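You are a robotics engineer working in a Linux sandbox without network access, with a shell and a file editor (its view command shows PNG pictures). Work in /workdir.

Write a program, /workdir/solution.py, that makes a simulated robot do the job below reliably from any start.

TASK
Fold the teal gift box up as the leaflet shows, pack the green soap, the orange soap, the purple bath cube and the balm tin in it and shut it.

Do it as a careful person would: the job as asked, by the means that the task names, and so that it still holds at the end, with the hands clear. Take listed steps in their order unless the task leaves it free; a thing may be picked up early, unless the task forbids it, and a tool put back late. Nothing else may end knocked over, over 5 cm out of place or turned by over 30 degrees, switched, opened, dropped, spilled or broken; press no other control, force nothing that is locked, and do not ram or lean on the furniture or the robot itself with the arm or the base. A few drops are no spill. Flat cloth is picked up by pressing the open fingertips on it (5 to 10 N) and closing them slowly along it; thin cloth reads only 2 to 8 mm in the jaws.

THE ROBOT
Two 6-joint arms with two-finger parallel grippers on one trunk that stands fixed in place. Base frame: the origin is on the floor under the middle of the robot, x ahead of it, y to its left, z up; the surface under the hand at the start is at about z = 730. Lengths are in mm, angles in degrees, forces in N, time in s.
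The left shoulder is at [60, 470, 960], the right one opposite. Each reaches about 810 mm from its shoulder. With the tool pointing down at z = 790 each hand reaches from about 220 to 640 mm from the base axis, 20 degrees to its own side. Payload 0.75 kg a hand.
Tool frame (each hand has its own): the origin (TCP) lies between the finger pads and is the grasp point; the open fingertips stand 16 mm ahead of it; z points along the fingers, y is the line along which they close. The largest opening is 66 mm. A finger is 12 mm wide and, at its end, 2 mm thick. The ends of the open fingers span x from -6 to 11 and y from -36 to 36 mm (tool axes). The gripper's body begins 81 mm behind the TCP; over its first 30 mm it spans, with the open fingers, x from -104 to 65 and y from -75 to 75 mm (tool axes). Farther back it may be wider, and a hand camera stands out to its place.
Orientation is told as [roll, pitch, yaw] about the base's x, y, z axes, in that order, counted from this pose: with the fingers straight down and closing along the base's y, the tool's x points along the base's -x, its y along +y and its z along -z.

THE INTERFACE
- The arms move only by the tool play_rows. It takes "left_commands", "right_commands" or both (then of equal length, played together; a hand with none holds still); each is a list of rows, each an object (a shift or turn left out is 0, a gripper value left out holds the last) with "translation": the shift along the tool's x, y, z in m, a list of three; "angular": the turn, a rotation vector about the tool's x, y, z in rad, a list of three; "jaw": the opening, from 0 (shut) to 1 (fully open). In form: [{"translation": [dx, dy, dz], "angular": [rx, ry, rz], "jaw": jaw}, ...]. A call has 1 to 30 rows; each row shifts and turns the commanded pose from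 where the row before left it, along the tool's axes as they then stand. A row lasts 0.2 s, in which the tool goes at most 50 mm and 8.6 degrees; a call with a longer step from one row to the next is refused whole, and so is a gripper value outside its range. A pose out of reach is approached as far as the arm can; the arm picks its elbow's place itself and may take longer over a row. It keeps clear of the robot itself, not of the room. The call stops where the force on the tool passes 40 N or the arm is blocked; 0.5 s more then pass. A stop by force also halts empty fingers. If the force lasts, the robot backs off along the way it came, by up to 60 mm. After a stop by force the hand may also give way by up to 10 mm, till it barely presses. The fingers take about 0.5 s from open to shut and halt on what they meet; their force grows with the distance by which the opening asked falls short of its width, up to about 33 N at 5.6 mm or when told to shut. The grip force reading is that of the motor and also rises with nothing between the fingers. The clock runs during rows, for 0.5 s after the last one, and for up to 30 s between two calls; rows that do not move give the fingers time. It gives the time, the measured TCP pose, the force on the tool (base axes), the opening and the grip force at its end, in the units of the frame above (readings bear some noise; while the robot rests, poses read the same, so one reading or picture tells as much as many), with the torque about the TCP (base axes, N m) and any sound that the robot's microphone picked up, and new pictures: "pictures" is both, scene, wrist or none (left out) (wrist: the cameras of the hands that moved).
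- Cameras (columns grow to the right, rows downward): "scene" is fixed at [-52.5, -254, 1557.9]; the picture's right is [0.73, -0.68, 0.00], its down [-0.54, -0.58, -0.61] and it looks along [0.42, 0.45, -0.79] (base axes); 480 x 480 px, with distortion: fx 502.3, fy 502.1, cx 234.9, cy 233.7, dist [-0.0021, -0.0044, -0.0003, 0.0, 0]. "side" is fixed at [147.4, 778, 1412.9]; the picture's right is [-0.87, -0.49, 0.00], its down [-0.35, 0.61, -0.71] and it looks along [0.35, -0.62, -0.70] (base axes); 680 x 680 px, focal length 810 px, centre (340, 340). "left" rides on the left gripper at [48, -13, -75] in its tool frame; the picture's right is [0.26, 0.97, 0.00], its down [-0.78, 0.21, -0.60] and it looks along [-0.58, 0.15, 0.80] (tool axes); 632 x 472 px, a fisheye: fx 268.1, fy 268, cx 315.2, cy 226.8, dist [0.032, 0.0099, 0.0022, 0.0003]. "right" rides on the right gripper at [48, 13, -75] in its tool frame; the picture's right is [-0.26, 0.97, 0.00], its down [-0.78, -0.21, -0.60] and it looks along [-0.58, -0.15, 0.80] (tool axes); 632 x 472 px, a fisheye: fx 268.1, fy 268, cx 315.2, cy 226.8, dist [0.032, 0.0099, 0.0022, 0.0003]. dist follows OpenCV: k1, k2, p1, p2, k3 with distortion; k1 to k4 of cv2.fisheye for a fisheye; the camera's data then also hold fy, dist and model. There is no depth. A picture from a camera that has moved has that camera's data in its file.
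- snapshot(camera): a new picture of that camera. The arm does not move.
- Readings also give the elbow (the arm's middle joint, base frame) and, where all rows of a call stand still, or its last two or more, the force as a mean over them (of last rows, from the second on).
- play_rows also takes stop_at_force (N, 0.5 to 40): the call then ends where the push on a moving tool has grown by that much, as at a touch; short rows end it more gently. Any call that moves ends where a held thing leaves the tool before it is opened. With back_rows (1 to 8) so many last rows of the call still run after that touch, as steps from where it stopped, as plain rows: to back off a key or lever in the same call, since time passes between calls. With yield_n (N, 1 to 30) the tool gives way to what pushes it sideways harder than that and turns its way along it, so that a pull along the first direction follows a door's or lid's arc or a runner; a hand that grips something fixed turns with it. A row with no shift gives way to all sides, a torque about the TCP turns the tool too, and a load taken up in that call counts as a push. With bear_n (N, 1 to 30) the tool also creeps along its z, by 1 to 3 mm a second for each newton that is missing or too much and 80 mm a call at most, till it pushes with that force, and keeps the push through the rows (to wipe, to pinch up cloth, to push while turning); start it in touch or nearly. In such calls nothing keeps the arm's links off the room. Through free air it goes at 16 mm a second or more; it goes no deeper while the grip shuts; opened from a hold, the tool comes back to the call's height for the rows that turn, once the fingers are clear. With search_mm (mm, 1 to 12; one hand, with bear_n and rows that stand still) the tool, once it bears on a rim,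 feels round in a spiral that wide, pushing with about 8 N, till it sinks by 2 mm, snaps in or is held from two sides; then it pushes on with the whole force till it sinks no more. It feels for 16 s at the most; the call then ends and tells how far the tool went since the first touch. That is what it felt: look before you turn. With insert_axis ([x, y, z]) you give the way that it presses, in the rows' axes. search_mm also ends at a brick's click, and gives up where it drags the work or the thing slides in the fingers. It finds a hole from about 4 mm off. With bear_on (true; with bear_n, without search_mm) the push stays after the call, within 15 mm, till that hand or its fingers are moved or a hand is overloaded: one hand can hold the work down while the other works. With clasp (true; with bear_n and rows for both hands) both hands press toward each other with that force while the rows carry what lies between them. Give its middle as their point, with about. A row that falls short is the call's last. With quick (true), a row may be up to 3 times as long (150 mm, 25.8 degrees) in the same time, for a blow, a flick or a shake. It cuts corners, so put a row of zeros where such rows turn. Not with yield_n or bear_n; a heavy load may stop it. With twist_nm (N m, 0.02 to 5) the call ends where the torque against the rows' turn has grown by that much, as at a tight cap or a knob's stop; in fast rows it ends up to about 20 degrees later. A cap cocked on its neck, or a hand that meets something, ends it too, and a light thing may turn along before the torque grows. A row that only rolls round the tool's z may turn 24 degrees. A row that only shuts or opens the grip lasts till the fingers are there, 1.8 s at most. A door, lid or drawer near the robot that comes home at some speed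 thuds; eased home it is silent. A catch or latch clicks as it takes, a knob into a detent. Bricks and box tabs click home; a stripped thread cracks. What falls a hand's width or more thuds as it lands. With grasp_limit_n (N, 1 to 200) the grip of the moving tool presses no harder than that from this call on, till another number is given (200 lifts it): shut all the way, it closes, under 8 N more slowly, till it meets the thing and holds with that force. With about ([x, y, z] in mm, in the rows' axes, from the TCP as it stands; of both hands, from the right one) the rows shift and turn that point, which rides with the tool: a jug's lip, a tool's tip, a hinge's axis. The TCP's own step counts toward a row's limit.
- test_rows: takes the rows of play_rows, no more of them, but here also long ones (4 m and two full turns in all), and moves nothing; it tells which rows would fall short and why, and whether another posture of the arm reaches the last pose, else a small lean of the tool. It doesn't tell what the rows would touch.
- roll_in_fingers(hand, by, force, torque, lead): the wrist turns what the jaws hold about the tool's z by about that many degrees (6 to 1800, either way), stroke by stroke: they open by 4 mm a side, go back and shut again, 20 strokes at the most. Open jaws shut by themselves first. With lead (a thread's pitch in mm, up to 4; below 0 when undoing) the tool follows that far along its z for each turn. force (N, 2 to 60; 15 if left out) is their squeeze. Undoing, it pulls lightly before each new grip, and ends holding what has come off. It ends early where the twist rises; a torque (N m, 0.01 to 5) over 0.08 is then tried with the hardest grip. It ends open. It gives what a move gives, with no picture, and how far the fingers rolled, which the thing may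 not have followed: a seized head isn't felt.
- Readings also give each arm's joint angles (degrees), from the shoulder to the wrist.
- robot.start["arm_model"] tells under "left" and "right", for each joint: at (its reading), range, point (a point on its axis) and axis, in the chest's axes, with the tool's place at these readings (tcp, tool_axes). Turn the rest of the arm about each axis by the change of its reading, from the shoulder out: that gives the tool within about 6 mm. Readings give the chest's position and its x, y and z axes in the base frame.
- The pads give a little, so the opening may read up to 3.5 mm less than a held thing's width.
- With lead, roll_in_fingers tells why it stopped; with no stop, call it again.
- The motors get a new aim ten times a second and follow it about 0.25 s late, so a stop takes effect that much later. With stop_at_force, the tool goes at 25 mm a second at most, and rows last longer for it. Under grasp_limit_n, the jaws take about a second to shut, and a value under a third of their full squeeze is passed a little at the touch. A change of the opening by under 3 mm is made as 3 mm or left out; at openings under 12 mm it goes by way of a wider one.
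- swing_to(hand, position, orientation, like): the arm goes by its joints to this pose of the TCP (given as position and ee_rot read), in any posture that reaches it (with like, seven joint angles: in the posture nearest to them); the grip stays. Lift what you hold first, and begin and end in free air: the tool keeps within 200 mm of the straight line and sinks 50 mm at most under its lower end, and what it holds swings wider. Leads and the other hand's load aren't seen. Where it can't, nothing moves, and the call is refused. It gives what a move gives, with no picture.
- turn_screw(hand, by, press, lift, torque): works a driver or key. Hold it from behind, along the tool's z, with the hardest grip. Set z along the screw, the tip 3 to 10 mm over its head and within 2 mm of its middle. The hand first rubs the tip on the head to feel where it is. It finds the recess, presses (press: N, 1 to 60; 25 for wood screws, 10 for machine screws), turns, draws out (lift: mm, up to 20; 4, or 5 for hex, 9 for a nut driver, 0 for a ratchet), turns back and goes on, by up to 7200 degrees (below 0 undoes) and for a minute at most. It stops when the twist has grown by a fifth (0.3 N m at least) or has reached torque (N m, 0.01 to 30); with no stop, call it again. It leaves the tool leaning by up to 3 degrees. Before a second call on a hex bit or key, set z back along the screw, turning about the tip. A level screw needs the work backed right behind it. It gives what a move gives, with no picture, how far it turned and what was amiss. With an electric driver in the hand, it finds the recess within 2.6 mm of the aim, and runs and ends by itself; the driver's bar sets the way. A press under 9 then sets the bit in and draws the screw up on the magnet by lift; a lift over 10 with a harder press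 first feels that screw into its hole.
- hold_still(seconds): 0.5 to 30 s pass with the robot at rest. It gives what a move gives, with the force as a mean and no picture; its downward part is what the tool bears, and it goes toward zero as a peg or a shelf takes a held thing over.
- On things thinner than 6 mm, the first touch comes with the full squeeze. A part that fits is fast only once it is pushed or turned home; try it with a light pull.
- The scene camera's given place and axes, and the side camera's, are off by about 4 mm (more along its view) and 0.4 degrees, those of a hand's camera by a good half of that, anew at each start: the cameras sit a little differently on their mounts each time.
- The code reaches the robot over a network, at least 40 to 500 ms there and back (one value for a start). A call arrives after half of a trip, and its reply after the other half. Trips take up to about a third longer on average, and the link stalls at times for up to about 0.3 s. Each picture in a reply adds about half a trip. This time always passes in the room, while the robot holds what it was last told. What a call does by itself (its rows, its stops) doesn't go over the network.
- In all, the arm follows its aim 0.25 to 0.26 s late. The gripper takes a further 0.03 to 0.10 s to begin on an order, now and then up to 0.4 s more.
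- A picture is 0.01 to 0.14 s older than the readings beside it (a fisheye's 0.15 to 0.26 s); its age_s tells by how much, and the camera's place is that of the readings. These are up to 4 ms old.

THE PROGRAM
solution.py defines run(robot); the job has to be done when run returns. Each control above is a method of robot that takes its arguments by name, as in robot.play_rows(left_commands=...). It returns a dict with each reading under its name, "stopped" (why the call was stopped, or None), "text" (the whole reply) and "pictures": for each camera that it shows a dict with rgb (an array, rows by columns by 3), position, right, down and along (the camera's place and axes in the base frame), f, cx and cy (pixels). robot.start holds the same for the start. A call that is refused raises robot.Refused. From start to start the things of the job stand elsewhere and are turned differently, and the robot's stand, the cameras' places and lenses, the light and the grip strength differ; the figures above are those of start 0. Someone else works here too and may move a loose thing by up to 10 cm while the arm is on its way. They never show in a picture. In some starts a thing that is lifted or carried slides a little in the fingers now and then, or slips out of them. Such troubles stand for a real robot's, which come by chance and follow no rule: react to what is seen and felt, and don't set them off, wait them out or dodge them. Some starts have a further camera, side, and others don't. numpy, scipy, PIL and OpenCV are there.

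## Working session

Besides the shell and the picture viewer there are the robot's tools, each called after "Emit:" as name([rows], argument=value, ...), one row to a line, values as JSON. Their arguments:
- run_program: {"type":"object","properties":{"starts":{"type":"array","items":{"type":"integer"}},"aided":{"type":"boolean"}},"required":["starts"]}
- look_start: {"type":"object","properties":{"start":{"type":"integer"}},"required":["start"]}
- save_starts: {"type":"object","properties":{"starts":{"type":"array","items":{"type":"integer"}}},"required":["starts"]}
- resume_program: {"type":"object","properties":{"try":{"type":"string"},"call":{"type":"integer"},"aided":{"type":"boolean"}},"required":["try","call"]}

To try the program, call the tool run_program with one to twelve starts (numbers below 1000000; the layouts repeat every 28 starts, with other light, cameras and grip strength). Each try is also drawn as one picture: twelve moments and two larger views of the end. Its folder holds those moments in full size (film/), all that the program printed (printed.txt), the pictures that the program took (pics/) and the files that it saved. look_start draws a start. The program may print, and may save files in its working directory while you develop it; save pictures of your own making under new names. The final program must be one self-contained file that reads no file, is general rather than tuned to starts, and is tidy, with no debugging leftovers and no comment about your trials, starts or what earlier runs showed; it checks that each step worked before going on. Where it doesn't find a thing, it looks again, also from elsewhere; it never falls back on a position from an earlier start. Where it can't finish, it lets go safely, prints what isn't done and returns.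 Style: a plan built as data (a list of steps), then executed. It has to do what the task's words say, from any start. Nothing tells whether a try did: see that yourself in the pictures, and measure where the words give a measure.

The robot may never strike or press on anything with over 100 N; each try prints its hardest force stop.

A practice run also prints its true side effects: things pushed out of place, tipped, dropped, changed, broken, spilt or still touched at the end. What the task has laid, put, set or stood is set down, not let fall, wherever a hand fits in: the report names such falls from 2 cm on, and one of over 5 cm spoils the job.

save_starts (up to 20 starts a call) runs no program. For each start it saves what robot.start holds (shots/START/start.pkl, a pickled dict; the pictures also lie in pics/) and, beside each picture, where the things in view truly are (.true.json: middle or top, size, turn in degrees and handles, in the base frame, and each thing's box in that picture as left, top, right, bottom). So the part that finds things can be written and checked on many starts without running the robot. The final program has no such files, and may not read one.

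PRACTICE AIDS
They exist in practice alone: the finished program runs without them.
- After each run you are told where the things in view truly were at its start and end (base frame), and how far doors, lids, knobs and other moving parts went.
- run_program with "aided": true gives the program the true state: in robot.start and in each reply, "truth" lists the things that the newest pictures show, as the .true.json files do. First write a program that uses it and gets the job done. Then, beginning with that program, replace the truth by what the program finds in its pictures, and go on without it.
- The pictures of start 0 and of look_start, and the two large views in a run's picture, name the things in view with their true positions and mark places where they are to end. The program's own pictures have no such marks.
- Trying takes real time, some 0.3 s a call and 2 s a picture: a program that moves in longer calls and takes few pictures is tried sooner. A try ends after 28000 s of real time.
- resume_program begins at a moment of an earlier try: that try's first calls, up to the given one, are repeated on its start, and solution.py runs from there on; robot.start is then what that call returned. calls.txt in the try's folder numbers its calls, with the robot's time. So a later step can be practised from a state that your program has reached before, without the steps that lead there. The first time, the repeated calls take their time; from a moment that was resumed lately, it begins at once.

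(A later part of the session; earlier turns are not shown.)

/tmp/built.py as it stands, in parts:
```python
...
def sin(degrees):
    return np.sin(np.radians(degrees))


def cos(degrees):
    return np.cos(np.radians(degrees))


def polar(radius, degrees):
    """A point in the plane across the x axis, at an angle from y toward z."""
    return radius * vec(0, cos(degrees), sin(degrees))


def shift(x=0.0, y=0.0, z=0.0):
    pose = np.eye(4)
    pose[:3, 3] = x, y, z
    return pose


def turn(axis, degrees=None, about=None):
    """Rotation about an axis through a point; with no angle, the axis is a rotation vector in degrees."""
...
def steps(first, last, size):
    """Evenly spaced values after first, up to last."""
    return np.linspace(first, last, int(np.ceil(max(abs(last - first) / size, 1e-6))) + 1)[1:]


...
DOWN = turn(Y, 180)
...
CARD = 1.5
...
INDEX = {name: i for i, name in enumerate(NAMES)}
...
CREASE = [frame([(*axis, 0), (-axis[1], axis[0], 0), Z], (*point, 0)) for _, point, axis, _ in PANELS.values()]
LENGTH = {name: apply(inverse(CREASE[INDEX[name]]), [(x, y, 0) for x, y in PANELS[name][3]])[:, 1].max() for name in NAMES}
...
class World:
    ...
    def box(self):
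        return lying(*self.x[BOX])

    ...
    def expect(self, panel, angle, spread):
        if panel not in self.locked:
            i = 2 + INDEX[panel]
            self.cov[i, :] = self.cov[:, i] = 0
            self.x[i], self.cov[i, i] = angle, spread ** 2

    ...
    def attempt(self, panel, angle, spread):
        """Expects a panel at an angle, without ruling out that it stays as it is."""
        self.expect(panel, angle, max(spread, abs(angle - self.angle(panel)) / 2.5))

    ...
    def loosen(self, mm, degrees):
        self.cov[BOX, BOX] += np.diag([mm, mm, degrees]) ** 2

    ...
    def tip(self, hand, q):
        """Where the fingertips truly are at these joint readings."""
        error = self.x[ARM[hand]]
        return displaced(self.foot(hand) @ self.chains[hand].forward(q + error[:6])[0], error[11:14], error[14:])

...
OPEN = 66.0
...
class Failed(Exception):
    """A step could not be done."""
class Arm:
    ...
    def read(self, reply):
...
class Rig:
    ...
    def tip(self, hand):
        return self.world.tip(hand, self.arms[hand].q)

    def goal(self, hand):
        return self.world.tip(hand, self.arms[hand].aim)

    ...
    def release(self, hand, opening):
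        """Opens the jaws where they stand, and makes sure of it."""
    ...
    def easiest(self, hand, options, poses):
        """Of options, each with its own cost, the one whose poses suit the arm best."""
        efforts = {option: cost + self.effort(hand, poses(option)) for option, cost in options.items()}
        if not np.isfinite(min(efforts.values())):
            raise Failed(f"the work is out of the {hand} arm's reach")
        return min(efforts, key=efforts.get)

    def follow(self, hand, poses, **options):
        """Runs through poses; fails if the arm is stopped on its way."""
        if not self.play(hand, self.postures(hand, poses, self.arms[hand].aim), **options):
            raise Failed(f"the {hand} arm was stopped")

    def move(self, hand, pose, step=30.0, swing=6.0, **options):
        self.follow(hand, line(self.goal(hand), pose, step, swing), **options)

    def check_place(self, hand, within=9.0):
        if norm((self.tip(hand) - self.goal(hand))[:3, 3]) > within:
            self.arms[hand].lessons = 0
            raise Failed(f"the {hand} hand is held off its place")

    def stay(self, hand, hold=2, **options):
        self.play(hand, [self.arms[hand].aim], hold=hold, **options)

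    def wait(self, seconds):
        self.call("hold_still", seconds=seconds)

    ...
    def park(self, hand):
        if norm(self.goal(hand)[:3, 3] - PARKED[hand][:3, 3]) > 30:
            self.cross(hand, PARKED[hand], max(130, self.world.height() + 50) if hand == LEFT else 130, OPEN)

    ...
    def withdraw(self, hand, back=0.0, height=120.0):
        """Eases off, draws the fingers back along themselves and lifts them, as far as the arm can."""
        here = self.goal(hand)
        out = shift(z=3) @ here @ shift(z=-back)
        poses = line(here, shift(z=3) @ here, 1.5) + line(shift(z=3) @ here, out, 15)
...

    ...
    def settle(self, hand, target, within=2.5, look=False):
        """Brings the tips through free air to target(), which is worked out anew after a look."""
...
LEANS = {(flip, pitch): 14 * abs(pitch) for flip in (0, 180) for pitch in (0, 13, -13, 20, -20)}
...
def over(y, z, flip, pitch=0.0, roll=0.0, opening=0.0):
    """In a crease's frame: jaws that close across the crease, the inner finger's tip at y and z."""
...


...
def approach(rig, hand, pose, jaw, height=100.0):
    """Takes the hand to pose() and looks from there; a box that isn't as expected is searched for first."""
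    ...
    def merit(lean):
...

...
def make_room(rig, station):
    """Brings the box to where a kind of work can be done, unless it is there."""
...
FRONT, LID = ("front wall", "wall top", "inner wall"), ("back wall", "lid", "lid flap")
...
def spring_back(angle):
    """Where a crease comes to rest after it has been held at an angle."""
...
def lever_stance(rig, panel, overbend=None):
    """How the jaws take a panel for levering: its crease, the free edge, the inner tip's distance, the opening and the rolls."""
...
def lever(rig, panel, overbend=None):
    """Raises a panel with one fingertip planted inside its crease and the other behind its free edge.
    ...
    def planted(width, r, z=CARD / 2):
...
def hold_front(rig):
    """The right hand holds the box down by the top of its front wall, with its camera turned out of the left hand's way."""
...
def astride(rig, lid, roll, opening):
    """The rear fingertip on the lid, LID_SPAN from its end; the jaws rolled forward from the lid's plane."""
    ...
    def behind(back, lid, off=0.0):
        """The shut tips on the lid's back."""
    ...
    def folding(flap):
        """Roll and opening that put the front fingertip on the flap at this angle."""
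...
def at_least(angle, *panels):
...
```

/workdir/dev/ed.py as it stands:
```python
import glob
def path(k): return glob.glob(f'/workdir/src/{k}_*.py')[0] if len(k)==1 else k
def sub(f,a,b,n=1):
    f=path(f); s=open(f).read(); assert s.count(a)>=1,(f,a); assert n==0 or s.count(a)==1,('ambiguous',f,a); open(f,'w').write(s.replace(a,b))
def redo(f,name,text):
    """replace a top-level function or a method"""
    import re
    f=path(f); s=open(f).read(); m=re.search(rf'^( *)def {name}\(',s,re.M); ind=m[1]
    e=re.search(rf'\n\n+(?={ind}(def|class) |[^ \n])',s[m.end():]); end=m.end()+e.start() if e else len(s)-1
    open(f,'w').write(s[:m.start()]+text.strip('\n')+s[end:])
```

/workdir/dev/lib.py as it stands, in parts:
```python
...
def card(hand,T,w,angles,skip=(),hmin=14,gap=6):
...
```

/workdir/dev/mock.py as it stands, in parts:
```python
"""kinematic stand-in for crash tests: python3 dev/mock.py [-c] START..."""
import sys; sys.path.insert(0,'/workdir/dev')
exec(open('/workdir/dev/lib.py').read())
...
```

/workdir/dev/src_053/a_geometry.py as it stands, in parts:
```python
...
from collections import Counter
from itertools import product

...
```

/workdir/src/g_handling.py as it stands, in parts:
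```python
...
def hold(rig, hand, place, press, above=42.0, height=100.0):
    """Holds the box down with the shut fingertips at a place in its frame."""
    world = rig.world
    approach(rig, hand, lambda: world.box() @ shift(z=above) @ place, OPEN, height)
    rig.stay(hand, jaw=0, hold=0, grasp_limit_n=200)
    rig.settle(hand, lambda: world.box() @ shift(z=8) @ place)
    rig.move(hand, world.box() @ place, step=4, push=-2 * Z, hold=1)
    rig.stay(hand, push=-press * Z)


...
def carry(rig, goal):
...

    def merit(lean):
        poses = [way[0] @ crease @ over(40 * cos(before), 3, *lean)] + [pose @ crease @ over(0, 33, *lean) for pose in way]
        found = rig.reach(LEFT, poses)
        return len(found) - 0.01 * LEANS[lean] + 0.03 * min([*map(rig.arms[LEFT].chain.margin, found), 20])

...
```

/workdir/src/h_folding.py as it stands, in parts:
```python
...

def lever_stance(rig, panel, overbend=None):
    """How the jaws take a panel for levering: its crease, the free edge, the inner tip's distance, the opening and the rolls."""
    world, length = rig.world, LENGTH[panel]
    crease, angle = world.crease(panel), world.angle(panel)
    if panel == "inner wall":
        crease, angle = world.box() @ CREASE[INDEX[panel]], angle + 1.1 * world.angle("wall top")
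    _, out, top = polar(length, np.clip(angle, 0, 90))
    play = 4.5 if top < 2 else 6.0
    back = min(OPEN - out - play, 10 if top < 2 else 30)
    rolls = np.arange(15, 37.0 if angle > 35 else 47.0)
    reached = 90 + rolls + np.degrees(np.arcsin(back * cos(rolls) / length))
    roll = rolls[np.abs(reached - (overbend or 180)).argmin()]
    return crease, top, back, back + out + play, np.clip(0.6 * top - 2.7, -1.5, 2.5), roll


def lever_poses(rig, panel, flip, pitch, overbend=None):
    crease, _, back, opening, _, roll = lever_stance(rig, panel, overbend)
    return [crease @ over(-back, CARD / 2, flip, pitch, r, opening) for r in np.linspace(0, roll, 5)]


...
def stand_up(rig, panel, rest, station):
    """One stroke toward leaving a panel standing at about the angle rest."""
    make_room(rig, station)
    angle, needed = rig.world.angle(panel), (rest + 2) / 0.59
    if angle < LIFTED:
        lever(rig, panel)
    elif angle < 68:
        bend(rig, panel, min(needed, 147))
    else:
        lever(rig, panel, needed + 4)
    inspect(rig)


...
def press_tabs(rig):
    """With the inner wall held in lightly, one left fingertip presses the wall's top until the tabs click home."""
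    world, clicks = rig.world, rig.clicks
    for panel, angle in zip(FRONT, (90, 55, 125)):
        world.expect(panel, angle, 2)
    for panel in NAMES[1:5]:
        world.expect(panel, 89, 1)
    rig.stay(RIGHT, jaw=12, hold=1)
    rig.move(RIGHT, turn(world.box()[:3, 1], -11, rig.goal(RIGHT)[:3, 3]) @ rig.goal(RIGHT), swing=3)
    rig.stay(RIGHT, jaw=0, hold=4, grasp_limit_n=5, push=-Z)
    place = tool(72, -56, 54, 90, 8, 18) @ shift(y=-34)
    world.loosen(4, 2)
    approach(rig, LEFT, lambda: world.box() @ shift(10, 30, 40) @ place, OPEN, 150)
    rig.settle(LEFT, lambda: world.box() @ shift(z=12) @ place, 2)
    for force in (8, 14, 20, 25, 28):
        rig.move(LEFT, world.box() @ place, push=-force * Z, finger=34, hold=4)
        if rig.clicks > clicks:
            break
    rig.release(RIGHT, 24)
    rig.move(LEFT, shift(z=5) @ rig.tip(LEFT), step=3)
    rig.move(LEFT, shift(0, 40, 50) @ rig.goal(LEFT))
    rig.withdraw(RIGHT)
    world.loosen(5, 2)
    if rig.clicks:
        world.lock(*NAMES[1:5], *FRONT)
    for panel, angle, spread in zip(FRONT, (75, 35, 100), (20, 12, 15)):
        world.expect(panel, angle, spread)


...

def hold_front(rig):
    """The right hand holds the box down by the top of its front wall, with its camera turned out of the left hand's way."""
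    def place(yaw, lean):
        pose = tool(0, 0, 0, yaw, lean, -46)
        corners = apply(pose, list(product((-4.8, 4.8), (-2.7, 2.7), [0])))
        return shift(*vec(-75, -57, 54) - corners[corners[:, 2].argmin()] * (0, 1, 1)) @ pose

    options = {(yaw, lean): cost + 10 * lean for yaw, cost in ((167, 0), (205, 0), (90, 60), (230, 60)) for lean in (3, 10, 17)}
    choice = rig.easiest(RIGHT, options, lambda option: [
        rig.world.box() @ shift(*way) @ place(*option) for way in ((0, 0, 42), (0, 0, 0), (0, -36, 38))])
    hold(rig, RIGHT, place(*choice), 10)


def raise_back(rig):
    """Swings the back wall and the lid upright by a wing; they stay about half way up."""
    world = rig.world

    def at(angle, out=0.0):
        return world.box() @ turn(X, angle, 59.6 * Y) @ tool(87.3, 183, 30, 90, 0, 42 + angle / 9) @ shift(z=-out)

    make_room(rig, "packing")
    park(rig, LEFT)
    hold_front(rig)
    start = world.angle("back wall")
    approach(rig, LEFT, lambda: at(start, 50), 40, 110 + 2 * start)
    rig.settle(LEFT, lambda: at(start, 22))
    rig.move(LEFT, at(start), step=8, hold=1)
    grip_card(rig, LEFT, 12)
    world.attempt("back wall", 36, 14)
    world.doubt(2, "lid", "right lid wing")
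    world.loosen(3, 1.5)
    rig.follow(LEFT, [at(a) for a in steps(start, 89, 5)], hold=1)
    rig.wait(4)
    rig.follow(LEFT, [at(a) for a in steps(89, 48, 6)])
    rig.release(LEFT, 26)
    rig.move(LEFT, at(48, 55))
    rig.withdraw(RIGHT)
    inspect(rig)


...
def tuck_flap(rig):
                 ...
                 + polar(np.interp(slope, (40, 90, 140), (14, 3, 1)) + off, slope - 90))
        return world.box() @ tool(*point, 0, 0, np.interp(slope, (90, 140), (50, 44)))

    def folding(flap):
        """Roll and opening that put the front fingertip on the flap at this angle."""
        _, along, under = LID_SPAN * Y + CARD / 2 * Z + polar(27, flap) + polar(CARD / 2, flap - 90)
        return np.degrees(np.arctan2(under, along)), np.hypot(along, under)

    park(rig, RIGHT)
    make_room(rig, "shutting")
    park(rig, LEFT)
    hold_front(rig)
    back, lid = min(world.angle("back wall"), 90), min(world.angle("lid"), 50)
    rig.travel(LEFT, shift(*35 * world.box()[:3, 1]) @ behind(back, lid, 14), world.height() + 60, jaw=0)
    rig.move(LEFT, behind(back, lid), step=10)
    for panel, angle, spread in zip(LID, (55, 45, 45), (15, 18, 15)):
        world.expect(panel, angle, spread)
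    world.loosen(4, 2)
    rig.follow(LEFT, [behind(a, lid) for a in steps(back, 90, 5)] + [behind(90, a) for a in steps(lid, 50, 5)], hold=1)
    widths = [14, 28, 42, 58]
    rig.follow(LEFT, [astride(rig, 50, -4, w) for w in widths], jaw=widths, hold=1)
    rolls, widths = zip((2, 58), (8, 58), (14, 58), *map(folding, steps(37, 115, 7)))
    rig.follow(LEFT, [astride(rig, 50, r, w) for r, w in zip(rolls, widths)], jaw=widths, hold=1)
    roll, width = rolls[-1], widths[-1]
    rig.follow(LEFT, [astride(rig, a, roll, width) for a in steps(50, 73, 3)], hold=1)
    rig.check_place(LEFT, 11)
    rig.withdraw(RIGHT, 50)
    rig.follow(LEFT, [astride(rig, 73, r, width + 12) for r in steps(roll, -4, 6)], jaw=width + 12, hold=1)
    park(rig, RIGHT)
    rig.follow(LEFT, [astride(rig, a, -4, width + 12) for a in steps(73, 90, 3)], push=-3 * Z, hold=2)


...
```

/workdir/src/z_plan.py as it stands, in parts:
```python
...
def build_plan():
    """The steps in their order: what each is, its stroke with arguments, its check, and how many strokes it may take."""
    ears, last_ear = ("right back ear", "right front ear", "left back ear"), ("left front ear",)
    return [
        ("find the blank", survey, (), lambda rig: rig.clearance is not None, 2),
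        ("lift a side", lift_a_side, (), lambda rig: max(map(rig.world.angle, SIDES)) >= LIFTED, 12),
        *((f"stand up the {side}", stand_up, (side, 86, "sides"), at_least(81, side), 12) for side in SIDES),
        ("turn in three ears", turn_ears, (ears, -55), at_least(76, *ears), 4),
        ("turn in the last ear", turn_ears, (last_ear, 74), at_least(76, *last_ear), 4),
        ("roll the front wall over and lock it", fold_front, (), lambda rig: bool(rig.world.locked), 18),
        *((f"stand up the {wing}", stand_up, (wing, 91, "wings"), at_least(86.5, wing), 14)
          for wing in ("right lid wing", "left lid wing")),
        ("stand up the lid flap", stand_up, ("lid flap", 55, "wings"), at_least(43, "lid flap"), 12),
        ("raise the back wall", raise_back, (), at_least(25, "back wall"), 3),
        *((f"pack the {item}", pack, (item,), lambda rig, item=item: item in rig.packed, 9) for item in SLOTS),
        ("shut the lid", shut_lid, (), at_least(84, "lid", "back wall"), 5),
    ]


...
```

```bash
cd /workdir; cat > /tmp/e.py <<'E'
import sys; sys.path.insert(0,'/workdir/dev')
from ed import *
redo('h','lever_stance','''def lever_stance(rig, panel):
    """How the jaws take a panel for levering: its crease, the free edge, the inner tip's distance, the opening and the tilt."""
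    world = rig.world
    crease, angle = world.crease(panel), world.angle(panel)
    if panel == "inner wall":
        crease, angle = world.box() @ CREASE[INDEX[panel]], angle + 1.1 * world.angle("wall top")
    _, out, top = polar(LENGTH[panel], max(angle, 0))
    play = 4.5 if top < 2 else 6.0
    back = min(OPEN - out - play, 10 if top < 2 else 30)
    return crease, top, back, back + out + play, np.clip(0.6 * top - 2.7, -1.5, 2.5)
''')
redo('h','lever_poses','''def planted(crease, lean, back, width, roll, z=CARD / 2):
    """Jaws across a crease, rolled over their inner fingertip, which stands back from it on the card."""
    return crease @ over(-back, z + 2 * sin(max(roll, 0)), *lean, roll, width)
''')
redo('h','lever','''def lever(rig, panel):
    """Raises a low panel with one fingertip planted inside its crease and the other behind its free edge.

    The jaws roll over the planted tip.
    """
    world, length, roll = rig.world, LENGTH[panel], 46.0

    def rolling(lean):
        crease, _, back, opening, _ = lever_stance(rig, panel)
        return [planted(crease, lean, back, opening, r) for r in np.linspace(0, roll, 5)]

    def hovering(height=None):
        crease, top, back, opening, tilt = lever_stance(rig, panel)
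        return planted(crease, lean, back, opening, tilt, 6 if height is None else top + height)

    lean = rig.easiest(LEFT, {lean: cost + 70 * rig.stances[panel, lean[0]] for lean, cost in LEANS.items()}, rolling)
    approach(rig, LEFT, lambda: hovering(25), lever_stance(rig, panel)[3])
    rig.move(LEFT, hovering(25), jaw=lever_stance(rig, panel)[3], grasp_limit_n=200)
    rig.settle(LEFT, hovering, 2, look=True)
    crease, top, back, opening, tilt = lever_stance(rig, panel)
    flat, inner, at = top < 2, 1 if lean[0] else -1, partial(planted, crease, lean, back)
    if flat:
        tilt += (0, -1, 1)[rig.stances[panel, lean[0]] % 3]
        rig.stances[panel, lean[0]] += 1
    finger = 0 if flat else inner * opening / 2
    rig.move(LEFT, at(opening, tilt), step=2, jaw=opening, push=-2 * Z, finger=finger)
    rig.stay(LEFT, hold=1, push=-14 * Z, finger=finger)
    snug = np.sqrt(length ** 2 - top ** 2) + back - 4
    rig.stay(LEFT, jaw=snug, hold=0, grasp_limit_n=14 if flat else 7, push=-14 * Z, finger=finger)
    rolls, firm = np.r_[tilt, steps(tilt, 22, 1.8), steps(22, roll, 4)], 19 if top < 5 else 14
    presses = np.interp(rolls, (0, 8, 20, 34), (14, firm, firm, 11))
    contact = max(top - opening * sin(tilt), 1) + back * sin(rolls)
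    gaps = np.maximum(np.sqrt((length ** 2 - contact ** 2).clip(0)) + back * cos(rolls), back / cos(roll) + 5)
    world.loosen(7, 2.5)
    world.expect(panel, max(world.angle(panel), 8) + 6, 14)
    rig.follow(LEFT, list(map(at, gaps, rolls)), jaw=gaps - 12,
               push=-np.outer(presses, Z), finger=inner * gaps[-1] / 2, grasp_limit_n=8)
    widths = steps(gaps[-1], OPEN, 14)
    easing = [at(w, roll - 10 * (k + 1) / len(widths), 6) for k, w in enumerate(widths)]
    rig.follow(LEFT, [at(gaps[-1], roll, 2), at(gaps[-1], roll, 4)] + easing, jaw=[None, None, *widths], grasp_limit_n=200)
    rig.release(LEFT, OPEN)
    rig.move(LEFT, shift(*-5 * crease[:3, 1]) @ at(OPEN, roll / 2, length + 20))


def overbend(rig, panel, angle):
    """Presses a standing panel down toward its parent with one fingertip, while the other is planted on the parent."""
    world, length, before = rig.world, LENGTH[panel], rig.world.angle(panel)
    out = length * max(cos(before), 0) + 8
    back = min(OPEN - out, 50)

    def pressing(a):
        """The opening and the roll that put the outer fingertip on the panel at this angle."""
        _, y, z = back * Y + polar(0.59 * back, a) + polar(CARD / 2, a - 90)
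        return np.hypot(y, z), np.degrees(np.arctan2(z, y))

    def standing(z):
        return planted(world.crease(panel), lean, back, back + out, 4, z)

    way = [*np.linspace((back + out, 4), pressing(100), 7), *map(pressing, steps(100, angle, 7))]
    lean = rig.easiest(LEFT, LEANS, lambda lean: [planted(world.crease(panel), lean, back, *stage) for stage in way[::3] + way[-1:]])
    approach(rig, LEFT, lambda: standing(length + 20), back + out)
    rig.move(LEFT, standing(length + 20), jaw=back + out, grasp_limit_n=200)
    rig.settle(LEFT, lambda: standing(8))
    poses, widths = [planted(world.crease(panel), lean, back, *stage) for stage in way], [width for width, _ in way]
    inner = 1 if lean[0] else -1
    rig.move(LEFT, poses[0], step=2, push=-2 * Z, finger=inner * widths[0] / 2)
    world.loosen(6, 2.5)
    world.attempt(panel, max(before, spring_back(angle)), 7)
    rig.follow(LEFT, poses, jaw=widths, push=-12 * Z, finger=inner * widths[-1] / 2, grasp_limit_n=20, hold=2)
    rig.wait(5)
    rig.follow(LEFT, poses[-2:3:-1], jaw=widths[-2:3:-1], push=-4 * Z, finger=inner * widths[-1] / 2, grasp_limit_n=200)
    rig.follow(LEFT, [shift(z=z) @ poses[4] for z in (2, 4, 7)])
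    rig.release(LEFT, widths[4])
    rig.move(LEFT, standing(length + 20))
''')
sub('h','''        lever(rig, panel, needed + 4)''','''        overbend(rig, panel, needed + 2)''')
sub('a','from itertools import product','from functools import partial\nfrom itertools import product')
sub('h','''    world, clicks = rig.world, rig.clicks
    for panel, angle in zip(FRONT''','''    world = rig.world
    for panel, angle in zip(FRONT''')
sub('h','if rig.clicks > clicks:','if rig.clicks > 1:')
redo('h','hold_front','''def hold_front(rig, x, yaws):
    """The right hand holds the box by its front wall, at x: one fingertip stands in front of it, the other finger rests on it."""
    def place(yaw, lean, back=0.0):
        return rig.world.box() @ shift(x, -55.2, 46) @ turn(X, 46) @ turn(Y, lean) @ turn(Z, yaw) @ DOWN @ shift(z=-back)

    stance = rig.easiest(RIGHT, {(yaw, lean): 10 * lean for yaw in yaws for lean in (0, 4, 8, 12, 16)},
                         lambda stance: [place(*stance, back) for back in (55, 0)])
    approach(rig, RIGHT, lambda: place(*stance, 55), OPEN)
    rig.move(RIGHT, place(*stance, 30), jaw=32, grasp_limit_n=200)
    rig.settle(RIGHT, lambda: place(*stance, 14))
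    rig.move(RIGHT, place(*stance), step=4, hold=1)
    rig.stay(RIGHT, jaw=13, grasp_limit_n=12, push=-2 * Z)
    rig.stay(RIGHT, push=-9 * Z)
    rig.check_place(RIGHT, 10)


def free_front(rig):
    rig.release(RIGHT, 24)
    rig.withdraw(RIGHT, 50)
''')
sub('h','''    park(rig, LEFT)
    hold_front(rig)
    start =''','''    hold_front(rig, -55, (0,))
    start =''')
sub('h','''    rig.move(LEFT, at(48, 55))
    rig.withdraw(RIGHT)
''','''    rig.move(LEFT, at(48, 55))
    free_front(rig)
''')
sub('h','''    world.loosen(3, 1.5)
    rig.follow(LEFT, [at(a) for a in steps(start, 89, 5)], hold=1)
''','''    world.loosen(4, 2)
    for angles in np.array_split(steps(start, 89, 5), 3):
        rig.follow(LEFT, [at(a) for a in angles], hold=1)
''')
sub('h','''    park(rig, RIGHT)
    make_room(rig, "shutting")
    park(rig, LEFT)
    hold_front(rig)
''','''    make_room(rig, "shutting")
    hold_front(rig, -76, (160, 167, 174))
''')
sub('h','''    rig.follow(LEFT, [behind(a, lid) for a in steps(back, 90, 5)] + [behind(90, a) for a in steps(lid, 50, 5)], hold=1)
''','''    for poses in np.array_split([behind(a, lid) for a in steps(back, 90, 5)] + [behind(90, a) for a in steps(lid, 50, 5)], 3):
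        rig.follow(LEFT, poses, hold=1)
        rig.check_place(RIGHT, 12)
''')
sub('h','''    rolls, widths = zip((2, 58), (8, 58), (14, 58), *map(folding, steps(37, 115, 7)))
    rig.follow(LEFT, [astride(rig, 50, r, w) for r, w in zip(rolls, widths)], jaw=widths, hold=1)
    roll, width = rolls[-1], widths[-1]
    rig.follow(LEFT, [astride(rig, a, roll, width) for a in steps(50, 73, 3)], hold=1)
    rig.check_place(LEFT, 11)
    rig.withdraw(RIGHT, 50)
    rig.follow(LEFT, [astride(rig, 73, r, width + 12) for r in steps(roll, -4, 6)], jaw=width + 12, hold=1)
    park(rig, RIGHT)
    rig.follow(LEFT, [astride(rig, a, -4, width + 12) for a in steps(73, 90, 3)], push=-3 * Z, hold=2)
''','''    for stages in ([(2, 58), (8, 58), (14, 58), *map(folding, steps(37, 118, 7))], [folding(118), folding(129)]):
        (roll, width), widths = stages[-1], [w for _, w in stages]
        rig.follow(LEFT, [astride(rig, 50, *stage) for stage in stages], jaw=widths, hold=1)
        rig.follow(LEFT, [astride(rig, a, roll, width) for a in steps(50, 63, 3)], hold=1)
        rig.follow(LEFT, [astride(rig, a, roll, width) for a in steps(63, 75, 3)], hold=1)
        if (rig.tip(LEFT) - rig.goal(LEFT))[2, 3] < 8:
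            break
        rig.follow(LEFT, [astride(rig, a, roll, width) for a in steps(75, 50, 4)])
    else:
        raise Failed("the lid's flap doesn't go in")
    free_front(rig)
    rig.follow(LEFT, [astride(rig, 75, r, width + 12) for r in steps(roll, -4, 6)], jaw=width + 12, hold=1)
    rig.park(RIGHT)
    rig.follow(LEFT, [astride(rig, a, -4, width + 12) for a in steps(75, 90, 3)], push=-3 * Z, hold=2)
''')
sub('h','''    def merit(lean):''','''    def merit(lean):''') if False else None
sub('z','at_least(86.5, wing)','at_least(87.5, wing)')
E
python3 /tmp/e.py; cat > /tmp/q.py <<'E'
exec(open('/workdir/dev/lib.py').read())
for back in (50,40):
  for a in (100,120,140,152,160):
    _, y, z = back * Y + polar(0.59 * back, a) + polar(CARD / 2, a - 90); print(back,a,round(np.hypot(y,z),1),round(np.degrees(np.arctan2(z,y)),1))
E
python3 /tmp/q.py; OMP_NUM_THREADS=1 python3 dev/mock.py -c 0 8 & OMP_NUM_THREADS=1 python3 dev/mock.py -c 7 12 > /tmp/b.txt; wait; cat /tmp/b.txt
```

```text
50 100 54.2 32.6
50 120 44.3 35.8
50 140 34.0 35.0
50 152 28.3 30.8
50 160 25.0 25.6
40 100 43.5 32.5
40 120 35.6 35.8
40 140 27.4 35.1
40 152 22.8 31.0
40 160 20.1 25.9
0 The box is folded, packed and shut.
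   t 1149 cpu 49 strokes 32 carries 5 l30 l16 l0 r18 @ 341 183 0
    near ('l', 'stand_up>bend', 'rs') (3, 'rail')
    near ('r', 'fold_front>roll_over', 'iw') (0, 'f1_36')
    near ('r', 'fold_front>press_tabs', 'iw') (2, 'f1_50')
    near ('l', 'stand_up>bend', 'table') (-2, 'rail')
    near ('l', 'stand_up>bend', 'rlw') (1, 'rail')
    near ('l', 'raise_back', 'flap') (0, 'f1_50')
    near ('l', 'shut_lid>tuck_flap', 'flap') (0, 'f-1_36')
    near ('l', 'shut_lid>tuck_flap', 'rlw') (1, 'f1_50')
    near ('l', 'shut_lid>withdraw', 'flap') (0, 'rail')
8 The box is folded, packed and shut.
   t 1167 cpu 54 strokes 34 carries 5 r13> l0 r30 r18> l0 r18 @ 341 183 0
    near ('l', 'stand_up>bend', 'rs') (3, 'rail')
    near ('r', 'fold_front>roll_over', 'iw') (0, 'f1_36')
    near ('r', 'fold_front>press_tabs', 'iw') (2, 'f1_50')
    near ('l', 'stand_up>bend', 'table') (-2, 'rail')
    near ('l', 'stand_up>bend', 'rlw') (1, 'rail')
    near ('l', 'raise_back', 'flap') (0, 'f1_50')
    near ('l', 'shut_lid>tuck_flap', 'flap') (0, 'f-1_36')
    near ('l', 'shut_lid>tuck_flap', 'rlw') (1, 'f1_50')
    near ('l', 'shut_lid>withdraw', 'flap') (0, 'rail')
7 The box is folded, packed and shut.
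   t 1148 cpu 53 strokes 33 carries 5 r13> l0 r30 r24 r18 @ 341 183 0
    near ('r', 'fold_front>roll_over', 'iw') (0, 'f1_36')
    near ('r', 'fold_front>press_tabs', 'iw') (2, 'f1_50')
    near ('l', 'stand_up>bend', 'table') (-2, 'rail')
    near ('l', 'stand_up>bend', 'rlw') (1, 'rail')
    near ('l', 'raise_back', 'flap') (0, 'f1_50')
    near ('r', 'pack>set_down', 'iw') (3, 'f-1_66')
    near ('r', 'pack>set_down>release', 'iw') (3, 'f-1_66')
    near ('l', 'shut_lid>tuck_flap', 'flap') (0, 'f-1_36')
    near ('l', 'shut_lid>tuck_flap', 'rlw') (1, 'f1_50')
    near ('l', 'shut_lid>withdraw', 'flap') (0, 'rail')
12 The box is folded, packed and shut.
   t 1138 cpu 53 strokes 33 carries 5 r13> l0 r30 r24 r16 @ 341 183 0
    near ('r', 'fold_front>roll_over', 'iw') (0, 'f1_36')
    near ('r', 'fold_front>press_tabs', 'iw') (2, 'f1_50')
    near ('l', 'stand_up>bend', 'table') (-2, 'rail')
    near ('l', 'stand_up>bend', 'rlw') (1, 'rail')
    near ('l', 'raise_back', 'flap') (0, 'f1_50')
    near ('r', 'pack>set_down', 'iw') (3, 'f-1_66')
    near ('r', 'pack>set_down>release', 'iw') (3, 'f-1_66')
    near ('l', 'shut_lid>tuck_flap', 'flap') (0, 'f-1_36')
    near ('l', 'shut_lid>tuck_flap', 'rlw') (1, 'f1_50')
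    near ('l', 'shut_lid>withdraw', 'flap') (0, 'rail')
```

```bash
cd /workdir; python3 dev/build.py film=overbend,raise_back,hold_front,tuck_flap limit=2300; cp -r src dev/src_054
```

```text
(no output)
```

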